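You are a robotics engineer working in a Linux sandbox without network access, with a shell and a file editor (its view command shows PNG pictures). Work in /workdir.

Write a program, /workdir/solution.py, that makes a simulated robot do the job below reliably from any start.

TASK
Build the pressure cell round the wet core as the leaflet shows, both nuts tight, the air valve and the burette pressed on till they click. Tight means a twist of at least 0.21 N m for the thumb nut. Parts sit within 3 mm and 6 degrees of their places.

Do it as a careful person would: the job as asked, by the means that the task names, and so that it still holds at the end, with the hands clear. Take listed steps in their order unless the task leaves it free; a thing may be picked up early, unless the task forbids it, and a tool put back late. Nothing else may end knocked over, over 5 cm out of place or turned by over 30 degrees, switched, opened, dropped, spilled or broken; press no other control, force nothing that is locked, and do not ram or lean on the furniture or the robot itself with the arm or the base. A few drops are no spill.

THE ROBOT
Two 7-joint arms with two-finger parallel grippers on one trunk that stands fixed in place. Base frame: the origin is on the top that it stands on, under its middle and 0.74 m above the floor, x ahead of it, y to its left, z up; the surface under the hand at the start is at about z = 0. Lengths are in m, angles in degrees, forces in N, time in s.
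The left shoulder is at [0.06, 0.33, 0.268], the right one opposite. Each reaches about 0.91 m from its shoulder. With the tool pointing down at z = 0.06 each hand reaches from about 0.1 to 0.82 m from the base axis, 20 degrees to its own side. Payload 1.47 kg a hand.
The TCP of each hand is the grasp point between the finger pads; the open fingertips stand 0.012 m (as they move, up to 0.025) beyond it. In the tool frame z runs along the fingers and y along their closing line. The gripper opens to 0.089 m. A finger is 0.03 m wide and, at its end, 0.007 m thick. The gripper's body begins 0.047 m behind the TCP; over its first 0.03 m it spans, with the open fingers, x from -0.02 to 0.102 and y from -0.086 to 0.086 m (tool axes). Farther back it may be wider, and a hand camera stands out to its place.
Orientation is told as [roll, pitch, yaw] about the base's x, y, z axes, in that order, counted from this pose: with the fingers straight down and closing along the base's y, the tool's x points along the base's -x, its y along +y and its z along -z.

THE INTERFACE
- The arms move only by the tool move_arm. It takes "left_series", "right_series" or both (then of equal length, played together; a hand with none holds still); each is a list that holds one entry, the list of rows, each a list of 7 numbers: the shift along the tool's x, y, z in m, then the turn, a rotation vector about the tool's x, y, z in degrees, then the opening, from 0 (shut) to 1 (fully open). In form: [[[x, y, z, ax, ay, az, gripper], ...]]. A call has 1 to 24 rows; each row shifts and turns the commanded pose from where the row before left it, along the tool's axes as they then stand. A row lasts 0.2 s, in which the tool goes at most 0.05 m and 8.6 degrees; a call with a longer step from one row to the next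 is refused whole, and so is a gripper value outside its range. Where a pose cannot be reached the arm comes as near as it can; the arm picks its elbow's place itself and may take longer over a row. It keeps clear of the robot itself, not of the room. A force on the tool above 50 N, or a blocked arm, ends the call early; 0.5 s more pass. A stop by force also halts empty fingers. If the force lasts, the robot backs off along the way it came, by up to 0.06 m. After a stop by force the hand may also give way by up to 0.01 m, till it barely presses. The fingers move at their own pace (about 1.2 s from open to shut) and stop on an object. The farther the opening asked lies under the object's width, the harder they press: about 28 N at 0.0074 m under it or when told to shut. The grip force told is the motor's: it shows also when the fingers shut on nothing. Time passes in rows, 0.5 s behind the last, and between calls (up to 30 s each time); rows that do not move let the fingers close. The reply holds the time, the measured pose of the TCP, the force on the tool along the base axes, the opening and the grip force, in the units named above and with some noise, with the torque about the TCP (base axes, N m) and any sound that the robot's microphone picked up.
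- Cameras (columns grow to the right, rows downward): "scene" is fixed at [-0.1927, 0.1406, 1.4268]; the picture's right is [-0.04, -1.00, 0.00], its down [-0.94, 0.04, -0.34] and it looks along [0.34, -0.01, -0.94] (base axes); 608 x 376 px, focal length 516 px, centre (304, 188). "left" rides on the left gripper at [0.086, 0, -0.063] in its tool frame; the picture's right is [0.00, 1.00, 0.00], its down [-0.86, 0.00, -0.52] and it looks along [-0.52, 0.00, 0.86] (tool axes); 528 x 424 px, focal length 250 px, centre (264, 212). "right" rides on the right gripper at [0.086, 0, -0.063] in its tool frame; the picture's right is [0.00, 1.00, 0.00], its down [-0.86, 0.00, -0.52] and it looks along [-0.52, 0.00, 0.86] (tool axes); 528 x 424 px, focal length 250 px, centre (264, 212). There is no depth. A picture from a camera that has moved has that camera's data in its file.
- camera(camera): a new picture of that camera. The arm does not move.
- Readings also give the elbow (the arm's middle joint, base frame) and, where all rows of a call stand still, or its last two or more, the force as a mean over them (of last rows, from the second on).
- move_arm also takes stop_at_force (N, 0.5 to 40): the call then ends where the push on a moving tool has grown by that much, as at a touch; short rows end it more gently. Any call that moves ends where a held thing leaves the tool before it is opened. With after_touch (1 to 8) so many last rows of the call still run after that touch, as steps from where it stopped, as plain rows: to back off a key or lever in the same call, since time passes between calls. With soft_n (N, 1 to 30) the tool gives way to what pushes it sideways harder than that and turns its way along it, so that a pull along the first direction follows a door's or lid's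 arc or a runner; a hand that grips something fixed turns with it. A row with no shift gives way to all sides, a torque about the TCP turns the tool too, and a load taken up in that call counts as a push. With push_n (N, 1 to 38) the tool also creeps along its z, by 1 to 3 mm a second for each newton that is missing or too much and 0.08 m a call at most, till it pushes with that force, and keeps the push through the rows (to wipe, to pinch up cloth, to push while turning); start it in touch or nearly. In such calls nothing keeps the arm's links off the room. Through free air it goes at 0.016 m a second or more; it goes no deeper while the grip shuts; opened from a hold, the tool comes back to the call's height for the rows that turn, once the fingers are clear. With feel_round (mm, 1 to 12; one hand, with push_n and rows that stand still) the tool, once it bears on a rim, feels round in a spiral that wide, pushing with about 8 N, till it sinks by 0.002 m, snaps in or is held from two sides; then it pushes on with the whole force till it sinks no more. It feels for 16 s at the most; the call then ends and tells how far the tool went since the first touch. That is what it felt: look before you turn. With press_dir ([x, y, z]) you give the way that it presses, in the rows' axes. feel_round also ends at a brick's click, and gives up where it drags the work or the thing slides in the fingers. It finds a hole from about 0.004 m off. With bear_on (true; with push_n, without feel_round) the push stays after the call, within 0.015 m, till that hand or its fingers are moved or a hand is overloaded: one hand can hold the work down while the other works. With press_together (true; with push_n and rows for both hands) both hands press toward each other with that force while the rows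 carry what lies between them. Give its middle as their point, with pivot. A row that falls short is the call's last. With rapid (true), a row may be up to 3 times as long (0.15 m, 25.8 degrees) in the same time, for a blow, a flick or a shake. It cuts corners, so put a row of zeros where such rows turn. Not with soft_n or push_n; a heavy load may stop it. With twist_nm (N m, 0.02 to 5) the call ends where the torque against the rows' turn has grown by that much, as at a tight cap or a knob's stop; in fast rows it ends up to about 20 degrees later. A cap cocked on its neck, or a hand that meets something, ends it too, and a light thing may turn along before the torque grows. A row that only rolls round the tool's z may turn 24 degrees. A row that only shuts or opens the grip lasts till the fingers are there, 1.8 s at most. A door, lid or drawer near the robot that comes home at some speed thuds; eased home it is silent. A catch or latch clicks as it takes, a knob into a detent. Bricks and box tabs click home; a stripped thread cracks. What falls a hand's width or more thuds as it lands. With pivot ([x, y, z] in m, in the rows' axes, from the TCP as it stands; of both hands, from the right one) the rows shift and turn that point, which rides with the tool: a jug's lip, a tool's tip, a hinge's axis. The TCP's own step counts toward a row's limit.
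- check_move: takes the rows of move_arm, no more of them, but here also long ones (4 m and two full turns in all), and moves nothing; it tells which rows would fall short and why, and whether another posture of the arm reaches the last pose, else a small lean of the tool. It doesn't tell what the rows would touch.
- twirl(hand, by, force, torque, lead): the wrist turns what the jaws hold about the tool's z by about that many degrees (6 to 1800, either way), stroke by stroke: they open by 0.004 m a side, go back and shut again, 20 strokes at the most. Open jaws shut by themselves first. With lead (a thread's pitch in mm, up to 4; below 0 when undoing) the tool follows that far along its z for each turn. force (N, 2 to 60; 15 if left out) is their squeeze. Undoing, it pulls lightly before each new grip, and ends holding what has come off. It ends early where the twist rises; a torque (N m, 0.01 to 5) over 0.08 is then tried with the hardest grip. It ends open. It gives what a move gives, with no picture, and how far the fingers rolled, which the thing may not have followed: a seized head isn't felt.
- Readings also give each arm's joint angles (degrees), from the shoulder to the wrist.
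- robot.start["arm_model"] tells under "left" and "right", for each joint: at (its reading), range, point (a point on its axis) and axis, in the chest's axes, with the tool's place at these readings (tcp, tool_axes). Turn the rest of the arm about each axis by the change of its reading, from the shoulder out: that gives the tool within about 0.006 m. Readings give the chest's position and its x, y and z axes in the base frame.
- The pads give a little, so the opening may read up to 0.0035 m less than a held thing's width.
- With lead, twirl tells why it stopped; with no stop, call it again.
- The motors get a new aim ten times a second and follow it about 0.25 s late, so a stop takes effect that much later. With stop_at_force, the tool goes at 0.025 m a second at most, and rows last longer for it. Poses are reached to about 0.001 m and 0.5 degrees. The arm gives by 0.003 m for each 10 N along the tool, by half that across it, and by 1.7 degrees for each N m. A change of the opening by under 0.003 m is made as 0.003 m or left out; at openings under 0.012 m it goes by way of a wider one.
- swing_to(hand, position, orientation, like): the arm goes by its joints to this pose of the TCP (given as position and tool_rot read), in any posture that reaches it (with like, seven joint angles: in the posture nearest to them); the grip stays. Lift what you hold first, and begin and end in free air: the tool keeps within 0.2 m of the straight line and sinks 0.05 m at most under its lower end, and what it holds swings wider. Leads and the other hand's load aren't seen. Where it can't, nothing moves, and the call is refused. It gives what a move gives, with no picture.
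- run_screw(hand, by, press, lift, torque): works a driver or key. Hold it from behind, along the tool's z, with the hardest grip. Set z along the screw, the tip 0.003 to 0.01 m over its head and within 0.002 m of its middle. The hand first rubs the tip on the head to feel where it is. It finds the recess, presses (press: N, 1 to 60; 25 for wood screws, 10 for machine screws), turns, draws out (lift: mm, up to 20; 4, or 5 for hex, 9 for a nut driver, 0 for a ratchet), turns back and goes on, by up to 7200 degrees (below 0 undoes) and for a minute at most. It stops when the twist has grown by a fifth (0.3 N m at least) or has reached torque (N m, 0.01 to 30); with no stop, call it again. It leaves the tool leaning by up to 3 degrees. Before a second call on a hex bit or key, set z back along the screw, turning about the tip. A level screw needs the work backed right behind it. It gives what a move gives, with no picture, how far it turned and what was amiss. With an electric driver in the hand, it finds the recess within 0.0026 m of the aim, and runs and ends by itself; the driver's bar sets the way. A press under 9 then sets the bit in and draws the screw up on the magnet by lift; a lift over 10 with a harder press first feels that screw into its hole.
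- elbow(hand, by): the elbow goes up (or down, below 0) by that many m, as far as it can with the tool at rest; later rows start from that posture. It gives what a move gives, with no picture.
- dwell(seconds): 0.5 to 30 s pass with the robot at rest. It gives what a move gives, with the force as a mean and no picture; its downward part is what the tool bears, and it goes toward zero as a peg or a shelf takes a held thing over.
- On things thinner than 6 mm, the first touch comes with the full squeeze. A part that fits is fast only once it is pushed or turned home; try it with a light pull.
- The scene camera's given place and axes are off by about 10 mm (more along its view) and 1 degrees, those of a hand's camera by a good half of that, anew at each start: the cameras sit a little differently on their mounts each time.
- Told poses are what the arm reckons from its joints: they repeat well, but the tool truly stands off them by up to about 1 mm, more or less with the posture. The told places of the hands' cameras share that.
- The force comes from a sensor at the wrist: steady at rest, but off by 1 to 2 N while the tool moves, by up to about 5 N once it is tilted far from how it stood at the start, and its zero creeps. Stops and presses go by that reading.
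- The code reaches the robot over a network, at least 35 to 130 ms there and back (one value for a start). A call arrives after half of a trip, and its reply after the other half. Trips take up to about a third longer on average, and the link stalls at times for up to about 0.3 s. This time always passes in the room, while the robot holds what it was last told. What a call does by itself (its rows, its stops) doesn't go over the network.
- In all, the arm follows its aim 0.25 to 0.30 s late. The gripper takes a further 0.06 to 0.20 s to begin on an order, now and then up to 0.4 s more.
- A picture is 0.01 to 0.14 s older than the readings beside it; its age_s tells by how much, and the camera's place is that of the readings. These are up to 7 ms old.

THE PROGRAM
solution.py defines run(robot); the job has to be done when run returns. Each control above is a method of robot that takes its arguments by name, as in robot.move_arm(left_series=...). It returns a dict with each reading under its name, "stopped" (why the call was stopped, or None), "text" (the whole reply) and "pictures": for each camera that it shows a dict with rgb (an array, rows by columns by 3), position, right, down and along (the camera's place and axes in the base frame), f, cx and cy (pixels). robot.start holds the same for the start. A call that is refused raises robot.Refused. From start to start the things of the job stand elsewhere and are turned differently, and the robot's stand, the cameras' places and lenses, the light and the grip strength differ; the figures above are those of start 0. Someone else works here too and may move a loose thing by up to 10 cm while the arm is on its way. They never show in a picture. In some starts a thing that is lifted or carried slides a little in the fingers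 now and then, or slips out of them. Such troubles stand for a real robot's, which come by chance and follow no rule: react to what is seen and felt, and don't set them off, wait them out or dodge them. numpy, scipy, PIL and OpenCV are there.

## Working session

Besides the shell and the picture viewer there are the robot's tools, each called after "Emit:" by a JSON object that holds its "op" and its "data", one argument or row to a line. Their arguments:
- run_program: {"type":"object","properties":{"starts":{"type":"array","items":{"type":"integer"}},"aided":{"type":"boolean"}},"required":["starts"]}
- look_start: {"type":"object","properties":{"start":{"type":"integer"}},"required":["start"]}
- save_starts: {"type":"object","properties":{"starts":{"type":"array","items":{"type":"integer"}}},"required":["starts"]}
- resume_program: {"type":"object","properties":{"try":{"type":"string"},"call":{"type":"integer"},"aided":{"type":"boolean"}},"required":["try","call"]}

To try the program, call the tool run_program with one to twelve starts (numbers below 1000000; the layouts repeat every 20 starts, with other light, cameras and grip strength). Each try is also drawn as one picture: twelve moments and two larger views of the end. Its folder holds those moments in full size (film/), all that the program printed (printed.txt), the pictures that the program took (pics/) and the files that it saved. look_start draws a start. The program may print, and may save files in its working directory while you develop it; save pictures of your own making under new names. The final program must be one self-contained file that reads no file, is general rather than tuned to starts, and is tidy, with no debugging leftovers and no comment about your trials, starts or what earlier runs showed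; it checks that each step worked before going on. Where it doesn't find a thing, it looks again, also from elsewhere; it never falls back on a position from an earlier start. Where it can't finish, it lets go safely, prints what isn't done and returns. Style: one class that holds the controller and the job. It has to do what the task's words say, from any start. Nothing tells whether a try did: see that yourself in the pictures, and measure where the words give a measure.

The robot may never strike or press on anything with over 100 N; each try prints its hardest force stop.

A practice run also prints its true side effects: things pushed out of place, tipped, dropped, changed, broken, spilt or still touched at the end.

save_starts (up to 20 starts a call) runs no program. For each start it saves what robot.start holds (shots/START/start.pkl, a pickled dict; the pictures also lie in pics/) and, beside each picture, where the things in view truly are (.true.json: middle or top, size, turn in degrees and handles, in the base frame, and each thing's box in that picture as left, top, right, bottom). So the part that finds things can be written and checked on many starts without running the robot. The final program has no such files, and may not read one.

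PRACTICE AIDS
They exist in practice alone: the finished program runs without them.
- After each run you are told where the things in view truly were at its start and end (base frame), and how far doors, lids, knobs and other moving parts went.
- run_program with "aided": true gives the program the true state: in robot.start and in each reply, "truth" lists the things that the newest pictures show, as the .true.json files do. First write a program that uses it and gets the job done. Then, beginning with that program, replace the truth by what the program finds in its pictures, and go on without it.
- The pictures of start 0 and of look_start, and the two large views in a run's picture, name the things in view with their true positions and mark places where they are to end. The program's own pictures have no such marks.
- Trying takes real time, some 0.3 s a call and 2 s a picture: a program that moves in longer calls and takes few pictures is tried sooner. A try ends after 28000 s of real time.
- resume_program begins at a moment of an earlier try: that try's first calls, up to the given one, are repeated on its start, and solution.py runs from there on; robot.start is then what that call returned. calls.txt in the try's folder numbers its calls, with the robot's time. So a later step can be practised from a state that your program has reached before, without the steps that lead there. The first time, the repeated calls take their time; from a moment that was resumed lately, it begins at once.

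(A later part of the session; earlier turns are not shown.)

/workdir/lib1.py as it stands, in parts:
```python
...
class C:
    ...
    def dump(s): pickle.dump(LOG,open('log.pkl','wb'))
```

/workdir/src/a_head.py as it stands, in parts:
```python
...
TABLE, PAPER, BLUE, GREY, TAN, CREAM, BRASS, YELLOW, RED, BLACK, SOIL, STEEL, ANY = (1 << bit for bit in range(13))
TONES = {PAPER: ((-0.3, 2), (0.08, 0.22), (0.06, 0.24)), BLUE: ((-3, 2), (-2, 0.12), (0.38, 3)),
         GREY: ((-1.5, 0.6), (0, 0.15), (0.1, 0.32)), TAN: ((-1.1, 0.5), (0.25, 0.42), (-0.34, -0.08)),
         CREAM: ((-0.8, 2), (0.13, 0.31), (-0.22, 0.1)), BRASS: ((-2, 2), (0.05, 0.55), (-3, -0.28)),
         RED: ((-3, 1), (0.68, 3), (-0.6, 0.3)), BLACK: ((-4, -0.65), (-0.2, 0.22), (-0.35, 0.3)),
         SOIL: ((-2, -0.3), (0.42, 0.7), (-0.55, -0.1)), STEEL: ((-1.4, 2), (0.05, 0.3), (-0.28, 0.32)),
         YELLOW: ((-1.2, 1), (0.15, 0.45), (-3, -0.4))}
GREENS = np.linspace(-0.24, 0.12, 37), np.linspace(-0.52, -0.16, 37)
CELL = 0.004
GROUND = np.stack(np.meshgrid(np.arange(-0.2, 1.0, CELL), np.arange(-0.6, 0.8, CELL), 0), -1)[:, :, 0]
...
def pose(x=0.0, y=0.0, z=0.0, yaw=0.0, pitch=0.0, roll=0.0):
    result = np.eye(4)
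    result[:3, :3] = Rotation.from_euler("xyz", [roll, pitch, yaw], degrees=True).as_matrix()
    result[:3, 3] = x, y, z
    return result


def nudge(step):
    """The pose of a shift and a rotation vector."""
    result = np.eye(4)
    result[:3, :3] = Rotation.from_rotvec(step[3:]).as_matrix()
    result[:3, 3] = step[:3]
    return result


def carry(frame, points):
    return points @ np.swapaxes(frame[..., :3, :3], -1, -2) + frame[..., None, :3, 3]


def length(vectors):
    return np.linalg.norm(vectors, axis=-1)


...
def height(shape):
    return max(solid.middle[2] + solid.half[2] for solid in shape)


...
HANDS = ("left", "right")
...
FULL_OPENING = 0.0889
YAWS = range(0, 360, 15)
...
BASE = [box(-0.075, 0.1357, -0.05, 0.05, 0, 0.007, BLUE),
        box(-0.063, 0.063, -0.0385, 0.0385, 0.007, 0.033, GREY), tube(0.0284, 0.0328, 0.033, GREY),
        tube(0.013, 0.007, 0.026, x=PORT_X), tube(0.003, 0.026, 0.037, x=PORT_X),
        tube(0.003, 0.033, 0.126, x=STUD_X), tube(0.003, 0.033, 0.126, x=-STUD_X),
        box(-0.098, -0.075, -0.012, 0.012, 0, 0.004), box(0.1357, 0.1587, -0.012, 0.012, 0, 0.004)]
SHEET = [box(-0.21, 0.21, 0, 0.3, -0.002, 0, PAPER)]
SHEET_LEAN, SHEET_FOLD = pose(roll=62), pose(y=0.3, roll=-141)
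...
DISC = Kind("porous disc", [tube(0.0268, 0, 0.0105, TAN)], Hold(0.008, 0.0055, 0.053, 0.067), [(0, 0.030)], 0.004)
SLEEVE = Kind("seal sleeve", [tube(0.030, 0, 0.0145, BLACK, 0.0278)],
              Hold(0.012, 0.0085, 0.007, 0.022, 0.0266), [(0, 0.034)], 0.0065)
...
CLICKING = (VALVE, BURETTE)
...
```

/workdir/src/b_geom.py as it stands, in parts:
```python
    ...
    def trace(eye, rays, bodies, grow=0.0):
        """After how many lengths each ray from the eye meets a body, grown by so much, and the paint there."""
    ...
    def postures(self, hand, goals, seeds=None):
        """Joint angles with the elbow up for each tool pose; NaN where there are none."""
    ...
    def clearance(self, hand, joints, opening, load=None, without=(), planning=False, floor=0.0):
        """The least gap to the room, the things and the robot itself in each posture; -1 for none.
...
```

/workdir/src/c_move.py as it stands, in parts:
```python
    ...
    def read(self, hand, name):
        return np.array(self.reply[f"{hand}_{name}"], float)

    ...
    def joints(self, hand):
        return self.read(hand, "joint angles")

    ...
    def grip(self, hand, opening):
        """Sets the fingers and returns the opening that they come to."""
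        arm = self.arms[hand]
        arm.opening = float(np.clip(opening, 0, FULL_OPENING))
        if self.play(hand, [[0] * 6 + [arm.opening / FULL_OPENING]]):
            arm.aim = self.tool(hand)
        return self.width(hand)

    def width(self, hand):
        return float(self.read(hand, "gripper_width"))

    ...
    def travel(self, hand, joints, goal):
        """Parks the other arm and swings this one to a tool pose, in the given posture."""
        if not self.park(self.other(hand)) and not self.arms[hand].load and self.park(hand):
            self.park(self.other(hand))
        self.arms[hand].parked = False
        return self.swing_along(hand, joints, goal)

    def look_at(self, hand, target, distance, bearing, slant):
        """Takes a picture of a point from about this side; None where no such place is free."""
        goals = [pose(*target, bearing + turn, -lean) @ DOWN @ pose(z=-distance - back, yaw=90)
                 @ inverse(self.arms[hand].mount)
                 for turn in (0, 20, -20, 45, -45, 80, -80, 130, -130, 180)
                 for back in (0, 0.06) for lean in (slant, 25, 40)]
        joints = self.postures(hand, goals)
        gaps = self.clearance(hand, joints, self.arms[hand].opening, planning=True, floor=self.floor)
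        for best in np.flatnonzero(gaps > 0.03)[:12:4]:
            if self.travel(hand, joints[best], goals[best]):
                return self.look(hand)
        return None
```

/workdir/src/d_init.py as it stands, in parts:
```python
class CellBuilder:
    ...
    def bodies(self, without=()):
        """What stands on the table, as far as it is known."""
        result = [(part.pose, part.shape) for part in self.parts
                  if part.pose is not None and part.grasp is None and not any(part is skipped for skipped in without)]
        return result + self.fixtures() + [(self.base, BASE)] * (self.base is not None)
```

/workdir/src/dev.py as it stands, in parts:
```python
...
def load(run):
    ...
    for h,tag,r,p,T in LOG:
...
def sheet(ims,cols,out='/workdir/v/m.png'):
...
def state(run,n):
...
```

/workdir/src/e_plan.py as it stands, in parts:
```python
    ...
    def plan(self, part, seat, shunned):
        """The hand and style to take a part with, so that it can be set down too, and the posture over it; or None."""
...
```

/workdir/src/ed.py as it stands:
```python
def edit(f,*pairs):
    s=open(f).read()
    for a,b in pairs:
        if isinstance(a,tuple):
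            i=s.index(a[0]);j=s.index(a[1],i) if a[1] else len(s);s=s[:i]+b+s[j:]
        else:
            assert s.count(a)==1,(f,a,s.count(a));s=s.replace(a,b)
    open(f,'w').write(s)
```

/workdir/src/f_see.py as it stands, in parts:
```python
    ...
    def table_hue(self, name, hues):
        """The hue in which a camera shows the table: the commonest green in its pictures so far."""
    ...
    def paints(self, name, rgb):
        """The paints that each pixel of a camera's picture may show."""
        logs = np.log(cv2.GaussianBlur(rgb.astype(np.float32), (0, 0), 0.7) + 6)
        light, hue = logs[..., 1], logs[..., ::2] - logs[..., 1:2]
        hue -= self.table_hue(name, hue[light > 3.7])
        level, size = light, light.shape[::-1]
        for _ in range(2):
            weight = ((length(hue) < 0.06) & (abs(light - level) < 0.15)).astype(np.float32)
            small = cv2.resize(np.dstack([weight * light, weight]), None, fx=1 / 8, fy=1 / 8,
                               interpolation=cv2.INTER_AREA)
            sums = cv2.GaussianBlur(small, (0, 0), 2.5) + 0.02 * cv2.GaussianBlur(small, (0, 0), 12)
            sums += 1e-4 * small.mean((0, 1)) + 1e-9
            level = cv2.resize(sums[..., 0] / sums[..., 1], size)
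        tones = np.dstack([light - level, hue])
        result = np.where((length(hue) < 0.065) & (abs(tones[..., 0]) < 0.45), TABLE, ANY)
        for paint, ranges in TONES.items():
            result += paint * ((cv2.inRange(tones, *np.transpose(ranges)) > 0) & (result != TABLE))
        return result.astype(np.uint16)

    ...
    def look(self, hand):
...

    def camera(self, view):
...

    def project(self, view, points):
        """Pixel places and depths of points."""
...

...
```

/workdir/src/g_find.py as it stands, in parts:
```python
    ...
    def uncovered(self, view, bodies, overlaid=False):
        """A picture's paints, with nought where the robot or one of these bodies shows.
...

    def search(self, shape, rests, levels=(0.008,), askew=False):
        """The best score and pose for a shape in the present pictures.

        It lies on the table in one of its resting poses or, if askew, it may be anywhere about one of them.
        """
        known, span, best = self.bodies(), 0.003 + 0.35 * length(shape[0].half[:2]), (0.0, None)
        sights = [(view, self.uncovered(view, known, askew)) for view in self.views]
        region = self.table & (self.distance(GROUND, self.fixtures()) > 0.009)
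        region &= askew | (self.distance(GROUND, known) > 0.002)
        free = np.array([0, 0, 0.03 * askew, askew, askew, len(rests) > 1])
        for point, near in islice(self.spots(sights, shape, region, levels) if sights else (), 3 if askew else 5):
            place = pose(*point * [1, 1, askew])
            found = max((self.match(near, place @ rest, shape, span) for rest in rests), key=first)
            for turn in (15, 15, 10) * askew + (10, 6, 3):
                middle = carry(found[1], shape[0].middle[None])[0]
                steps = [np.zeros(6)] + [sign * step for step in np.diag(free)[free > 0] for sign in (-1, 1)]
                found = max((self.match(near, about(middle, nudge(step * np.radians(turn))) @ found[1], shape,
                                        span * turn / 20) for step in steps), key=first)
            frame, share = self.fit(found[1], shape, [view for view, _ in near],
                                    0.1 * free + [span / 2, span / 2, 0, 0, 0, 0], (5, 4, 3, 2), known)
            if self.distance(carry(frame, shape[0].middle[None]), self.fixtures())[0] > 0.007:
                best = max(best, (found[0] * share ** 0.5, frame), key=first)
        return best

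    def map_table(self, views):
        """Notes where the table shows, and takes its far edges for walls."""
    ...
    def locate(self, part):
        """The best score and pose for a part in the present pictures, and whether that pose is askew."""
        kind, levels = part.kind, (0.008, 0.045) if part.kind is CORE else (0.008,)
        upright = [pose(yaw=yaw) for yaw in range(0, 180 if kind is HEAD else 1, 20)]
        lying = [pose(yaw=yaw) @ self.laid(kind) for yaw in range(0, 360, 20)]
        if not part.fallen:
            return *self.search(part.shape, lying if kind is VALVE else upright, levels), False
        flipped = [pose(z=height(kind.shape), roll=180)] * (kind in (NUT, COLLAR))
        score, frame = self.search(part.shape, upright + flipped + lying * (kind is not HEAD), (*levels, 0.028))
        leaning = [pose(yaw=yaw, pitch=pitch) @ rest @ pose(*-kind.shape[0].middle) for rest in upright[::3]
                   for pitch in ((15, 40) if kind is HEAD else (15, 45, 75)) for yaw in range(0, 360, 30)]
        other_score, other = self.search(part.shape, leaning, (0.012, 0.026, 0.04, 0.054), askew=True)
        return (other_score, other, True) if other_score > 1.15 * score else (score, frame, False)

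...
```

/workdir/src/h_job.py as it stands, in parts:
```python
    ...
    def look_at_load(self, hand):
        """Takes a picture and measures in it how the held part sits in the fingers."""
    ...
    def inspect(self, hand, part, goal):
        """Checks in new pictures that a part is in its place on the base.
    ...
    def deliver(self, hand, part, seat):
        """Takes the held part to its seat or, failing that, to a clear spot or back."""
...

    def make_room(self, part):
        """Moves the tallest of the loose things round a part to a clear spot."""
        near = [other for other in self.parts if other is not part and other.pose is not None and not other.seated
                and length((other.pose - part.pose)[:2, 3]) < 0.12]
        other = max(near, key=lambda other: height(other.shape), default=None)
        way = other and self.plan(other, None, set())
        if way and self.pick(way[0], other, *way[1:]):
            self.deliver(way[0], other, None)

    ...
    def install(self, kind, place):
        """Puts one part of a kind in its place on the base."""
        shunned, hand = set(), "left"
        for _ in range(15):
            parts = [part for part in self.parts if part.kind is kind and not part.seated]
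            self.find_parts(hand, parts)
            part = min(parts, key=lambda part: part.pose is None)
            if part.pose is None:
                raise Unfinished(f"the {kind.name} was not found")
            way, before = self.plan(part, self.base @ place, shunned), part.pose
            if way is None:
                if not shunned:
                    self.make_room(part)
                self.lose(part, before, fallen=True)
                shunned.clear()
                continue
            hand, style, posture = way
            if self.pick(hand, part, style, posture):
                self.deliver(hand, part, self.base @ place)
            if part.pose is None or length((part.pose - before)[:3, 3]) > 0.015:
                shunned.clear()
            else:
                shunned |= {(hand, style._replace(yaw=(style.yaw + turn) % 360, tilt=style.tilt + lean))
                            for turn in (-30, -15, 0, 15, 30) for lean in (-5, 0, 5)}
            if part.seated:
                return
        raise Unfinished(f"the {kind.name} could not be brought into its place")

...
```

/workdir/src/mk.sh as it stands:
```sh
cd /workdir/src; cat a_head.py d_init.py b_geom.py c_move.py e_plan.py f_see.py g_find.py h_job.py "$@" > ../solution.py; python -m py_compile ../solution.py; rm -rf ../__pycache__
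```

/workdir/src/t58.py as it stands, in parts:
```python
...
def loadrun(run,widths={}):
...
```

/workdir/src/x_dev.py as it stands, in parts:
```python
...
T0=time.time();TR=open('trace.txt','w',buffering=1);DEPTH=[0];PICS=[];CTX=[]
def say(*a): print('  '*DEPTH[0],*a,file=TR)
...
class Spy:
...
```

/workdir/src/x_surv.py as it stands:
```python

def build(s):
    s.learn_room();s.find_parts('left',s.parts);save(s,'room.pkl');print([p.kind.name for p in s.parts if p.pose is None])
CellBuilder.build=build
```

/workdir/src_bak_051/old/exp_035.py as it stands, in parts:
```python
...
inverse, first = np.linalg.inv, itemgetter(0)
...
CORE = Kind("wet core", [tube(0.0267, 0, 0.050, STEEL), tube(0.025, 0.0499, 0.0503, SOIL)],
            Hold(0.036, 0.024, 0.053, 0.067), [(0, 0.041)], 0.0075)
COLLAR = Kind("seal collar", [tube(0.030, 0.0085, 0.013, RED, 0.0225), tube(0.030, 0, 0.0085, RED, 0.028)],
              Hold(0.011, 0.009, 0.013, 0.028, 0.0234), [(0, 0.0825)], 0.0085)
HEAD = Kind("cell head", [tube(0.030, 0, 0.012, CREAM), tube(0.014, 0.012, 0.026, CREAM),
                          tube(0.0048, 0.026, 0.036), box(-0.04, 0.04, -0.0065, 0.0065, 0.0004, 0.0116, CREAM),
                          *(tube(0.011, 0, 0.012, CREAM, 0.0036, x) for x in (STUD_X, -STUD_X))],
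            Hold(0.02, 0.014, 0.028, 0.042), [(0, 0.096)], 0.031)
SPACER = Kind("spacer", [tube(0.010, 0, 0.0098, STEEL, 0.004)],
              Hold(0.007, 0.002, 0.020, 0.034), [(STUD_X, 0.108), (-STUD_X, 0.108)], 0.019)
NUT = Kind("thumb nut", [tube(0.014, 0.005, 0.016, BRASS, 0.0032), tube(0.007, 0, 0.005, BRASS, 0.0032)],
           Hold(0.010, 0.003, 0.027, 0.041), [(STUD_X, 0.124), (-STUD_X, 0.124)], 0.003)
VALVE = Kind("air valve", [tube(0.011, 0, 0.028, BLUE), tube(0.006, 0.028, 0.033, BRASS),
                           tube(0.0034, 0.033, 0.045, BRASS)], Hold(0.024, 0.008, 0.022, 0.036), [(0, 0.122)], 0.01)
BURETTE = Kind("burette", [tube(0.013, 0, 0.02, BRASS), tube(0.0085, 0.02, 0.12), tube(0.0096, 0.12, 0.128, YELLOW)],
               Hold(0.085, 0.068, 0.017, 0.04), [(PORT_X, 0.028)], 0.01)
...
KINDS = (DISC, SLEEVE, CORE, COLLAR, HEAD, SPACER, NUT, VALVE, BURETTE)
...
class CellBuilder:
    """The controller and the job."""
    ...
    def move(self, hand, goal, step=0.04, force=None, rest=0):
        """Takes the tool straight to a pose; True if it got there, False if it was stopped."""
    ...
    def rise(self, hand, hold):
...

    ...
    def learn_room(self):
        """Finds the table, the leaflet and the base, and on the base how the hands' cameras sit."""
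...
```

```bash
cd /workdir/src; cat > t67.py <<'E'
from t58 import *
run='064_start304'
c,V=loadrun(run,{k:0.017 for k in range(80,150)}|{91:.062,98:.062,101:.062,131:.062,133:.062,146:.062,62:.062})
first_=[v for k,v in V.items() if k<40];c.views=first_;print([v.call for v in first_])
c.map_table(first_)
c.leaflet=c.search(SHEET,[pose(yaw=y)@pose(y=-0.08)@SHEET_LEAN for y in YAWS])[1]
c.base=c.search(BASE,[pose(yaw=y)@pose(-0.03) for y in YAWS])[1];slack=[0.01,0.01,0,0,0,0.05]
c.base,sh=c.fit(c.base,BASE,first_,slack,(14,12,10,8,6,4,3),calibrate=True);print(sh)
for h in HANDS:
    vs=[v for v in first_[5:] if v.name==h];c.fit(c.base,BASE,vs,[0.01,0.01,0,0.002,0.002,0.05],(6,4,3,3,2,2,2),calibrate=True)
c.base,sh=c.fit(c.base,BASE,first_[5:],slack,(4,3,2));print(sh,c.base[:3,3]);c.leaflet=c.fit(c.leaflet,SHEET,first_,slack,(8,5,3,2))[0]
for p in c.parts: p.pose=c.locate(p)[1];print(p.kind.name,p.pose[:3,3])
for k in (DISC,):
    for p,(x,z) in zip([p for p in c.parts if p.kind is k],k.seats): p.pose=c.base@pose(x,0,z);p.seated=True
st={x:y for x,y in vars(c).items() if x not in('robot','parts','views','overview')}|{'parts':[dict(vars(p),kind=p.kind.name,shape=None,hold=None) for p in c.parts]}
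pickle.dump(st,open('off304.pkl','wb'));pickle.dump(V,open('/tmp/V304.pkl','wb'))
E
python t67.py; cat > t68.py <<'E'
from dev import *
V=pickle.load(open('/tmp/V304.pkl','rb'));c=state(None,'off304.pkl')
p=[p for p in c.parts if p.kind is SLEEVE][0];p.fallen=True;p.pose=None
def desc(F): return 'mid%s axis%s'%(carry(F,np.array([[0,0,.00725]]))[0].round(4),F[:3,2].round(2))
_s=c.search
def search(*a,**k):
    r=_s(*a,**k);print('   search',k,round(r[0],2),r[1] is not None and desc(r[1]));return r
c.search=search
_f=c.fit
def fit(*a,**k):
    r=_f(*a,**k);print('      fit',desc(a[0]),desc(r[0]),round(r[1],2));return r
c.fit=fit
for ks in ((84,),(84,86,88),(84,86,88,91,94),[k for k in V if k>83]):
    c.views=[V[k] for k in ks];print(ks);s,F,a=c.locate(p)
ims=[]
for k in (84,86,88,94):
    v=V[k];u=c.project(v,np.array([[.424,.167,.046]]))[0][0].astype(int);sl=np.s_[max(u[1]-50,0):u[1]+50,u[0]-50:u[0]+50]
    un=c.uncovered(v,c.bodies(),True)
    m=np.zeros(v.rgb.shape,np.uint8);m[un==TABLE]=(0,120,0);m[un>TABLE]=(128,128,128);m[un&BLACK>0]=(255,0,255)
    m2=np.zeros(v.rgb.shape,np.uint8);m2[v.paints&BLACK>0]=(255,0,255);m2[v.paints&GREY>0]+=np.uint8([0,200,0])
    ims+=[cv2.resize(x[sl],(360,360),interpolation=cv2.INTER_NEAREST) for x in (v.rgb,m,m2)]
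sheet([ims[i*3+j] for j in range(3) for i in range(4)],4,'/workdir/v/a.png')
E
python t68.py
```

```text
[3, 5, 8, 10, 13, 15, 17, 19, 21, 23, 25, 28, 30, 32, 34, 36, 38]
0.8686043979969519
0.8894243292524094 [0.4142 0.1805 0.    ]
cell head [0.4914 0.3385 0.    ]
wet core [0.3593 0.4778 0.    ]
porous disc [0.5173 0.1342 0.    ]
seal collar [0.637  0.2811 0.    ]
seal sleeve [0.6955 0.4779 0.    ]
air valve [0.4474 0.0269 0.011 ]
burette [ 0.2935 -0.0239  0.    ]
thumb nut [ 0.3842 -0.0112  0.    ]
thumb nut [0.3127 0.1883 0.    ]
spacer [ 0.2138 -0.2229  0.    ]
spacer [ 0.1129 -0.0213  0.    ]
(84,)
      fit mid[-0.1175  0.0644  0.03  ] axis[-0.17  0.98  0.  ] mid[-0.1174  0.064   0.03  ] axis[-0.17  0.99  0.  ] 0.1
      fit mid[-0.1445  0.0618  0.03  ] axis[-0.12  0.99  0.  ] mid[-0.1445  0.0618  0.03  ] axis[-0.12  0.99  0.  ] 0.0
   search {} 0.06 mid[-0.1174  0.064   0.03  ] axis[-0.17  0.99  0.  ]
      fit mid[-0.1345  0.0499  0.0204] axis[-0.38  0.46  0.8 ] mid[-0.1345  0.0499  0.0204] axis[-0.38  0.46  0.8 ] 0.0
      fit mid[-0.1201  0.0557  0.026 ] axis[-0.35  0.55  0.76] mid[-0.1201  0.0557  0.026 ] axis[-0.35  0.55  0.76] 0.0
      fit mid[-0.0794  0.0635  0.04  ] axis[-0.37  0.51  0.78] mid[-0.0794  0.0635  0.04  ] axis[-0.37  0.51  0.78] 0.0
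   search {'askew': True} 0.0 False
(84, 86, 88)
      fit mid[0.5422 0.7334 0.03  ] axis[-0.94  0.34  0.  ] mid[0.5422 0.7334 0.03  ] axis[-0.94  0.34  0.  ] 0.0
      fit mid[-0.1175  0.0644  0.03  ] axis[-0.17  0.98  0.  ] mid[-0.1174  0.064   0.03  ] axis[-0.17  0.99  0.  ] 0.1
      fit mid[-0.1445  0.0618  0.03  ] axis[-0.12  0.99  0.  ] mid[-0.1445  0.0618  0.03  ] axis[-0.12  0.99  0.  ] 0.0
      fit mid[0.5285 0.6929 0.03  ] axis[-0.94  0.34  0.  ] mid[0.5299 0.6925 0.03  ] axis[-0.94  0.35  0.  ] 0.0
      fit mid[0.4426 0.1631 0.03  ] axis[-0.89  0.45  0.  ] mid[0.4435 0.1599 0.03  ] axis[-0.88  0.47  0.  ] 0.34
   search {} 0.21 mid[0.4435 0.1599 0.03  ] axis[-0.88  0.47  0.  ]
      fit mid[-0.1345  0.0499  0.0204] axis[-0.38  0.46  0.8 ] mid[-0.1345  0.0499  0.0204] axis[-0.38  0.46  0.8 ] 0.0
      fit mid[0.5443 0.7689 0.0041] axis[0.61 0.1  0.79] mid[0.5443 0.7689 0.0041] axis[0.61 0.1  0.79] 0.0
      fit mid[-0.1201  0.0557  0.026 ] axis[-0.35  0.55  0.76] mid[-0.1201  0.0557  0.026 ] axis[-0.35  0.55  0.76] 0.0
   search {'askew': True} 0.0 False
(84, 86, 88, 91, 94)
      fit mid[0.5422 0.7334 0.03  ] axis[-0.94  0.34  0.  ] mid[0.5422 0.7334 0.03  ] axis[-0.94  0.34  0.  ] 0.0
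      fit mid[-0.0824  0.08    0.03  ] axis[-0.28  0.96  0.  ] mid[-0.0829  0.0829  0.03  ] axis[-0.27  0.96  0.  ] 0.1
      fit mid[-0.1432  0.0622  0.03  ] axis[-0.17  0.98  0.  ] mid[-0.1432  0.0622  0.03  ] axis[-0.17  0.98  0.  ] 0.0
      fit mid[0.5285 0.6929 0.03  ] axis[-0.94  0.34  0.  ] mid[0.5299 0.6925 0.03  ] axis[-0.94  0.35  0.  ] 0.0
      fit mid[0.4417 0.168  0.03  ] axis[-0.99  0.12  0.  ] mid[0.4415 0.1688 0.03  ] axis[-1.    0.08  0.  ] 0.36
   search {} 0.24 mid[0.4415 0.1688 0.03  ] axis[-1.    0.08  0.  ]
      fit mid[-0.1345  0.0499  0.0204] axis[-0.38  0.46  0.8 ] mid[-0.1345  0.0499  0.0204] axis[-0.38  0.46  0.8 ] 0.0
      fit mid[0.5443 0.7689 0.0041] axis[0.61 0.1  0.79] mid[0.5443 0.7689 0.0041] axis[0.61 0.1  0.79] 0.0
      fit mid[-0.0847  0.0856  0.0202] axis[-0.39  0.59  0.71] mid[-0.0847  0.0856  0.0202] axis[-0.39  0.59  0.71] 0.0
   search {'askew': True} 0.0 False
[84, 86, 88, 91, 94, 98, 101, 108, 110, 114, 116, 118, 120, 122, 124, 126, 128, 131, 133, 139, 142, 146]
      fit mid[ 0.7756 -0.0417  0.03  ] axis[0.97 0.22 0.  ] mid[ 0.7756 -0.0417  0.03  ] axis[0.97 0.22 0.  ] 0.0
      fit mid[-0.1535 -0.1693  0.0072] axis[0. 0. 1.] mid[-0.1536 -0.1685  0.0072] axis[0. 0. 1.] 0.1
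      fit mid[-0.1633  0.1162  0.03  ] axis[0.5  0.87 0.  ] mid[-0.1707  0.1171  0.03  ] axis[0.53 0.85 0.  ] 0.09
      fit mid[-0.0515  0.0005  0.03  ] axis[-0.94  0.34  0.  ] mid[-0.051   0.0031  0.03  ] axis[-0.91  0.41  0.  ] 0.2
      fit mid[ 0.2963 -0.0198  0.03  ] axis[-0.8  0.6  0. ] mid[ 0.2979 -0.0149  0.03  ] axis[-0.84  0.55  0.  ] 0.47
   search {} 0.05 mid[-0.1707  0.1171  0.03  ] axis[0.53 0.85 0.  ]
      fit mid[ 0.7919 -0.0439  0.0036] axis[-0.02  0.91  0.42] mid[ 0.7923 -0.046   0.0035] axis[-0.02  0.91  0.42] 0.36
      fit mid[0.4235 0.1676 0.0479] axis[ 0.04 -0.15  0.99] mid[0.4246 0.1666 0.0481] axis[ 0.1  -0.16  0.98] 0.7
      fit mid[-0.1535 -0.1793  0.0199] axis[-0.35 -0.57  0.74] mid[-0.1546 -0.1809  0.0196] axis[-0.4  -0.5   0.77] 0.25
   search {'askew': True} 0.26 mid[0.4246 0.1666 0.0481] axis[ 0.1  -0.16  0.98]
```

View /workdir/v/a.png

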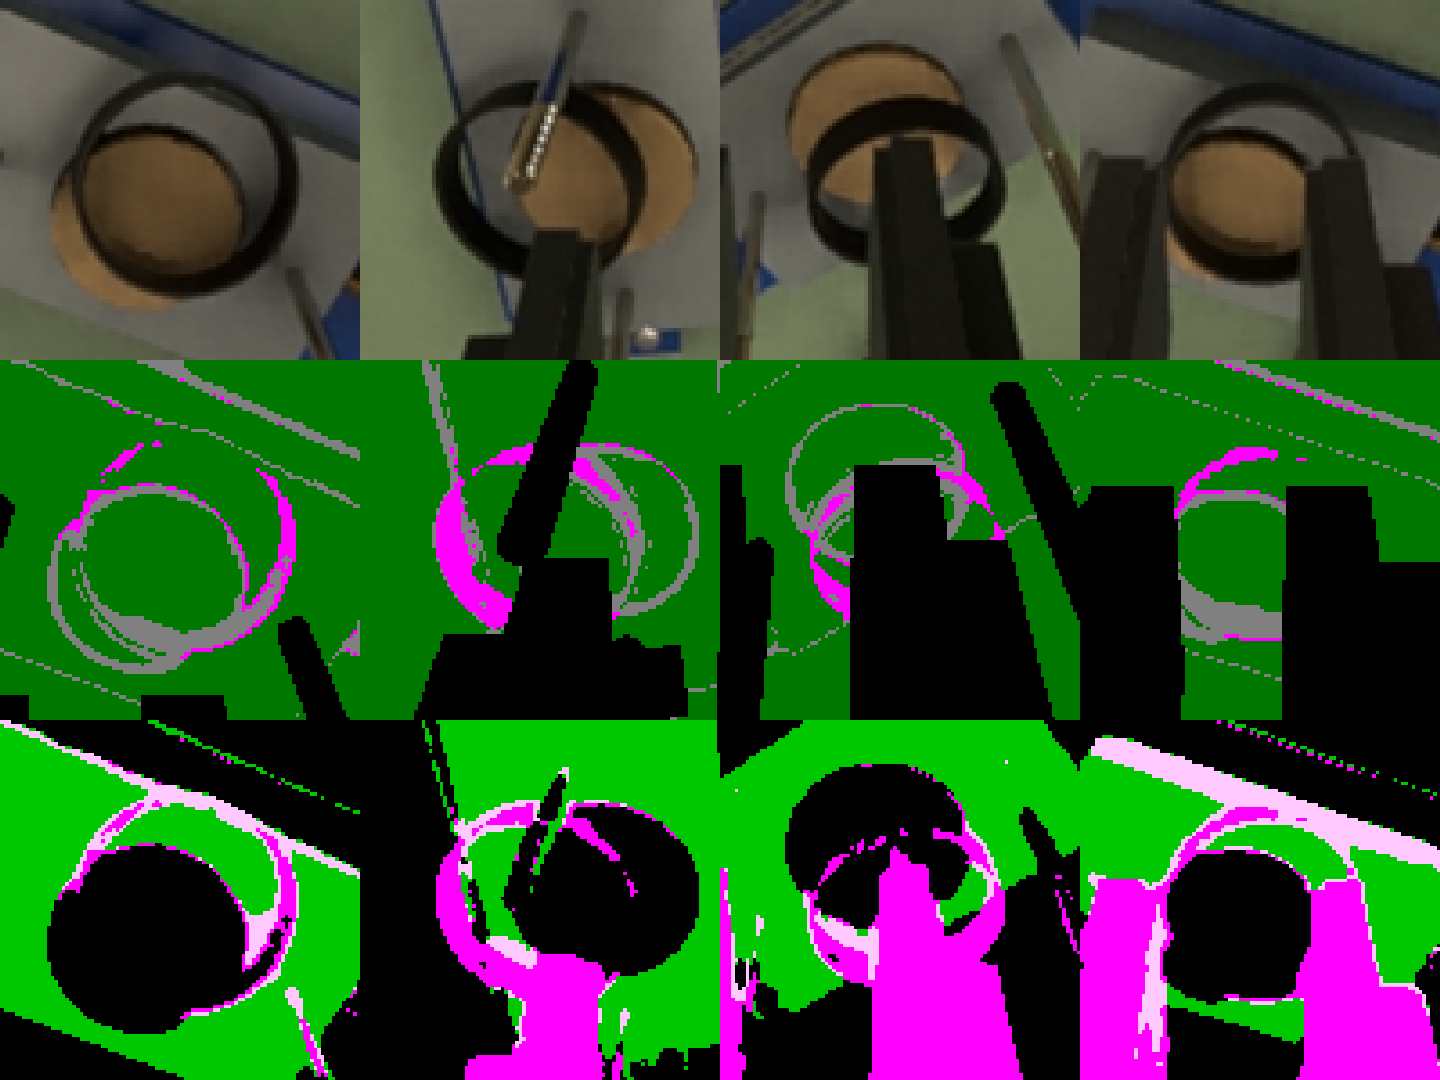

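```bash
cd /workdir/src; rm -rf ../src_bak_064; mkdir ../src_bak_064; cp [a-hxz]_*.py ../src_bak_064; cat > t69.py <<'E'
from dev import *
import inspect
V=pickle.load(open('/tmp/V304.pkl','rb'));c=state(None,'off304.pkl')
F=pose(0.4246,0.1666,0.0481)@nudge(np.array([0,0,0,.16,.1,0]))@pose(z=-.00725)
def tones(name,rgb):
    logs = np.log(cv2.GaussianBlur(rgb.astype(np.float32), (0, 0), 0.7) + 6)
    light, hue = logs[..., 1], logs[..., ::2] - logs[..., 1:2]
    hue -= c.table_hue(name, hue[light > 3.7])
    return np.dstack([light-np.median(light[length(hue)<0.06]),hue])
for k in (84,86,88,94,114,118,124,146):
    v=V[k];T=tones(v.name,v.rgb);cam=c.camera(v);yy,xx=np.mgrid[:424,:528]
    rays=np.c_[(xx.ravel()-v.centre[0])/v.f,(yy.ravel()-v.centre[1])/v.f,np.ones(xx.size)]@cam[:3,:3].T
    d,pa=c.trace(cam[:3,3],rays,[(F,SLEEVE.shape)]+v.fingers+c.bodies([p for p in c.parts if p.kind is SLEEVE]))
    m=(pa==BLACK).reshape(424,528);t=T[m];ok=v.paints[m]&BLACK>0
    print(k,m.sum(),'%.2f'%ok.mean(),np.percentile(t[~ok],[10,50,90],axis=0).T.round(2).tolist())
E
python t69.py; ls -t old | head; grep -n "drop" old/x_exp*.py x_dev.py | head; tail -22 x_dev.py
```

```text
84 965 0.49 [[-2.25, -1.36, -0.56], [0.1, 0.3, 0.36], [-0.23, -0.08, 0.21]]
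86 972 0.61 [[-2.01, -1.34, -0.47], [0.02, 0.29, 0.34], [-0.25, -0.11, 0.1]]
88 769 0.47 [[-2.08, -1.77, -0.42], [0.09, 0.28, 0.37], [-0.3, -0.09, 0.04]]
94 746 0.51 [[-2.2, -1.48, -0.47], [0.11, 0.3, 0.37], [-0.27, -0.09, 0.2]]
114 446 0.44 [[-2.01, -0.91, -0.32], [0.02, 0.29, 0.4], [-0.43, -0.07, 0.31]]
118 936 0.54 [[-2.43, -1.35, -0.51], [0.02, 0.26, 0.33], [-0.19, -0.01, 0.41]]
124 1146 0.51 [[-2.07, -1.72, -0.61], [0.1, 0.27, 0.35], [-0.25, -0.1, 0.03]]
146 308 0.33 [[-1.58, -0.95, -0.29], [0.04, 0.24, 0.39], [-0.26, 0.05, 0.43]]
solution_064.py
x_exp_060.py
solution_061.py
solution_051.py
solution_038.py
exp_035.py
solution_031.py
e_plan_031.py
g_find_026.py
h_job_026.py
    r=_proud(s,*a);say('proud %.1f side'%(r*1000),((s.tool(a[0])@s.arms[a[0]].load.grasp-a[1])[:2,3]*1000).round(2));return r
def fit(s,frame,shape,*a,**k):
    r=_fit(s,frame,shape,*a,**k)
    if shape is BASE and s.base is not None: say('base fit',((r[0]-frame)[:3,3]*1000).round(2),'%.2f'%heading((r[0]@inverse(frame))[:,0]),'share %.2f'%r[1])
    return r
def match(s,*a,**k):
    r=_match(s,*a,**k)
    if k: say('match %.2f'%r[0])
    return r
CellBuilder.look,CellBuilder.search,CellBuilder.proud,CellBuilder.fit,CellBuilder.match=look,search,proud,fit,match
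RESUME=None
def restore(robot,path):
    st=pickle.load(open(path,'rb'));c=CellBuilder.__new__(CellBuilder);K={k.name:k for k in KINDS}
    parts=[SimpleNamespace(**dict(dict(fallen=False,askew=False,reach=None)|p,kind=K[p['kind']],shape=K[p['kind']].shape,hold=K[p['kind']].hold)) for p in st.pop('parts')]
    c.bumps=0;vars(c).update(st,robot=robot,parts=parts,views=[]);robot.n=int(path.split('state')[-1][:-4]);return c
def run(robot):
    robot=Spy(robot);t=time.process_time()
    try:
        if RESUME: resumed(restore(robot,RESUME))
        else: CellBuilder(robot).build()
    except Exception: traceback.print_exc();say(traceback.format_exc())
    print('END cpu=%.0f wall=%.0f'%(time.process_time()-t,time.time()-T0));pickle.dump(PICS,open('pics.pkl','wb'))
```

```bash
cd /workdir/src; python - <<'E'
from ed import edit
edit('a_head.py',(("TONES = {","GREENS ="),"""TONES = ((PAPER, (-0.3, 2), (0.08, 0.22), (0.06, 0.24)), (BLUE, (-3, 2), (-2, 0.12), (0.38, 3)),
         (GREY, (-1.5, 0.6), (0, 0.15), (0.1, 0.32)), (TAN, (-1.1, 0.5), (0.25, 0.42), (-0.34, -0.08)),
         (CREAM, (-0.8, 2), (0.13, 0.31), (-0.22, 0.1)), (BRASS, (-2, 2), (0.05, 0.55), (-3, -0.28)),
         (BLACK, (-4, -0.65), (-0.2, 0.22), (-0.35, 0.3)), (BLACK, (-4, -1.1), (0.22, 0.37), (-0.27, 0.3)),
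         (SOIL, (-2, -0.3), (0.42, 0.7), (-0.55, -0.1)), (STEEL, (-1.4, 2), (0.05, 0.3), (-0.28, 0.32)),
         (YELLOW, (-1.2, 1), (0.15, 0.45), (-3, -0.4)), (RED, (-3, 1), (0.68, 3), (-0.6, 0.3)))
"""))
edit('f_see.py',("""        for paint, ranges in TONES.items():
            result += paint""","""        for paint, *ranges in TONES:
            result |= paint"""))
edit('c_move.py',("""        joints = self.postures(hand, goals)
        gaps = self.clearance(hand, joints, self.arms[hand].opening, planning=True, floor=self.floor)
        for best in np.flatnonzero(gaps > 0.03)[:12:4]:
            if self.travel(hand, joints[best], goals[best]):
                return self.look(hand)
""","""        joints = self.postures(hand, goals)
        gaps = self.clearance(hand, joints, FULL_OPENING, planning=True, floor=self.floor)
        for best in np.flatnonzero(gaps > 0.03)[:12:4]:
            if self.travel(hand, joints[best], goals[best]):
                if self.width(hand) < 0.08:
                    self.grip(hand, FULL_OPENING)
                return self.look(hand)
"""))
edit('g_find.py',('''    def search(self, shape, rests, levels=(0.008,), askew=False):
        """The best score and pose for a shape in the present pictures.
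''','''    def search(self, shape, rests, levels=(0.008,), askew=False, within=True):
        """The best score and pose for a shape in the present pictures, within a region of the table.
'''),("region = self.table & (self.distance","region = within & self.table & (self.distance"),
("""        other_score, other = self.search(part.shape, leaning, (0.012, 0.026, 0.04, 0.054), askew=True)
""","""        top = max([0.04] + [each.pose[2, 3] + height(each.shape) for each in self.parts if each.seated])
        regions = (True, (0.012, 0.026, 0.04, 0.054)), (length(GROUND - self.base[:3, 3]) < 0.07,
                                                        np.arange(0.04, top + 0.03, 0.01))
        other_score, other = max((self.search(part.shape, leaning, levels, askew=True, within=region)
                                  for region, levels in regions), key=first)
"""),('''"""The best score and pose for a part in the present pictures, and whether that pose is askew."""''',
'''"""The best score and pose for a part in the present pictures, and whether that pose is askew.

        A part that has fallen may also lean on something, or lie on the half-built cell.
        """'''))
edit('h_job.py',("""    def make_room(self, part):""",'''    def dropped_home(self, hand, part, seat):
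        """Whether a part that has slipped out of the fingers has dropped right into its place."""
        found = part.pose
        if part.fallen and part.kind not in CLICKING and (found is None or length((found - seat)[:3, 3]) < 0.003):
            self.inspect(hand, part, seat)
            part.pose = part.pose if part.seated else found
        return part.seated

    def make_room(self, part):'''),
("""        shunned, hand = set(), "left"
""","""        seat, shunned, hand = self.base @ place, set(), "left"
"""),("""            part = min(parts, key=lambda part: part.pose is None)
""","""            if any(self.dropped_home(hand, part, seat) for part in parts):
                return
            part = min(parts, key=lambda part: part.pose is None)
"""),("self.plan(part, self.base @ place, shunned)","self.plan(part, seat, shunned)"),("self.deliver(hand, part, self.base @ place)","self.deliver(hand, part, seat)"))
s=open('t68.py').read().replace("p=[p for p","for v in V.values(): v.paints=c.paints(v.name,v.rgb)\np=[p for p",1).replace("c.fit=fit\n","").replace("print('   search',k,","print('   search',k.get('askew'),'within' in k and k['within'] is not True,").split("ims=[]")[0]
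open('t70.py','w').write(s.replace("s,F,a=c.locate(p)","t=time.time();s,F,a=c.locate(p);print(round(time.time()-t))"))
E
python t70.py
```

```text
(84,)
   search None False 0.06 mid[-0.1174  0.064   0.03  ] axis[-0.17  0.99  0.  ]
   search True False 0.37 mid[0.4199 0.1679 0.0367] axis[ 0.12 -0.01  0.99]
   search True True 0.36 mid[0.4216 0.1675 0.0393] axis[ 0.17 -0.12  0.98]
2
(84, 86, 88)
   search None False 0.21 mid[0.4435 0.1599 0.03  ] axis[-0.88  0.47  0.  ]
   search True False 0.4 mid[0.4244 0.1666 0.0479] axis[ 0.09 -0.16  0.98]
   search True True 0.41 mid[0.4244 0.1666 0.048 ] axis[ 0.09 -0.16  0.98]
4
(84, 86, 88, 91, 94)
   search None False 0.24 mid[0.4415 0.1688 0.03  ] axis[-1.    0.08  0.  ]
   search True False 0.36 mid[0.4244 0.1667 0.0479] axis[ 0.09 -0.16  0.98]
   search True True 0.36 mid[0.4244 0.1667 0.0478] axis[ 0.1  -0.16  0.98]
7
[84, 86, 88, 91, 94, 98, 101, 108, 110, 114, 116, 118, 120, 122, 124, 126, 128, 131, 133, 139, 142, 146]
   search None False 0.05 mid[-0.1707  0.1171  0.03  ] axis[0.53 0.85 0.  ]
   search True False 0.43 mid[0.4246 0.1666 0.0481] axis[ 0.1  -0.16  0.98]
   search True True 0.42 mid[0.4246 0.1666 0.048 ] axis[ 0.1  -0.16  0.98]
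8
```

```bash
cd /workdir/src; python - <<'E'
from ed import edit
edit('h_job.py',("""            part.pose = part.pose if part.seated else found
""","""            part.pose, part.askew = (seat, False) if part.seated else (found, part.askew)
"""))
E
grep -n "getcwd\|argv\|default_rng" old/exp_035.py old/x_exp_060.py x_surv.py x_collect.py | head; cat > x_exp.py <<'E'

import zlib
def run(robot):
    robot=Spy(robot);t=time.process_time();c=CellBuilder(robot)
    rng=np.random.default_rng(zlib.crc32(np.asarray(robot.start['pictures']['scene']['rgb']).tobytes()))
    x=float(robot.start['pictures']['scene']['position'][0])
    L=[tuple(np.round(t['centre'][:2],2)) for t in robot.start['truth'] if t['name']=='leaflet'][0]
    order=[(.63,-.03),(.56,-.09),(.57,-.07),(.63,.01),(.62,-.04),(.55,-.08),(.56,-.08),(.54,-.11),(.55,-.12),(.52,-.13),(.65,-.01),(.53,-.12)]
    i=int(np.argmin(length(np.array(order)-L)))
    group=[(DISC,SLEEVE,CORE),(COLLAR,HEAD),(SPACER,NUT),(VALVE,BURETTE)][i%4];todo=set(group);print('group',[k.name for k in group],os.getcwd())
    ins=c.insert
    def insert(hand,part,goal):
        if part.kind in todo:
            todo.remove(part.kind);h=rng.choice([0.0,0.015,0.04,0.07]);off=rng.normal(0,0.001+h/25,2)
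            c.look_at_load(hand);c.move(hand,pose(*off,part.kind.lead+0.004+h)@goal@inverse(part.grasp),0.03,rest=2)
            c.grip(hand,part.hold.wide-0.004);c.grip(hand,part.hold.wide-0.004)
            T=c.arms[hand].aim;c.rise(hand,part.hold);c.grip(hand,0)
            r=robot.camera(camera=hand);print('drop',part.kind.name,'h',h,'call',robot.n,[(t['centre'],round(t['tilt'])) for t in r['truth'] if t['name']==part.kind.name]);say('DROP',part.kind.name,h)
            return None
        return ins(hand,part,goal)
    c.insert=insert
    try:
        c.learn_room()
        for k in KINDS:
            for x,z in k.seats[:1]:
                n=robot.n
                try:
                    c.install(k,pose(x,0,z))
                    if k in group: print('  ok',k.name,robot.n-n,'calls',(c.base@pose(x,0,z))[:3,3],[(t['centre'],round(t['tilt'])) for t in robot.truth if t['name']==k.name])
                except Unfinished as e:
                    print('  FAILED',e,robot.n-n,'calls')
                    if k not in (SPACER,NUT,VALVE) or any(a.load for a in c.arms.values()): raise
            if k is group[-1]: break
    except Exception as e: print('stop',repr(e));say(traceback.format_exc())
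    print('END cpu=%.0f wall=%.0f'%(time.process_time()-t,time.time()-T0));pickle.dump(PICS,open('pics.pkl','wb'))
E
sh mk.sh x_dev.py x_exp.py
```

```text
old/exp_035.py:487:        scatter = np.random.default_rng(0).uniform([-15, -45, -40, -20, -70], [15, 10, 10, 20, 70], (120, 5))
```

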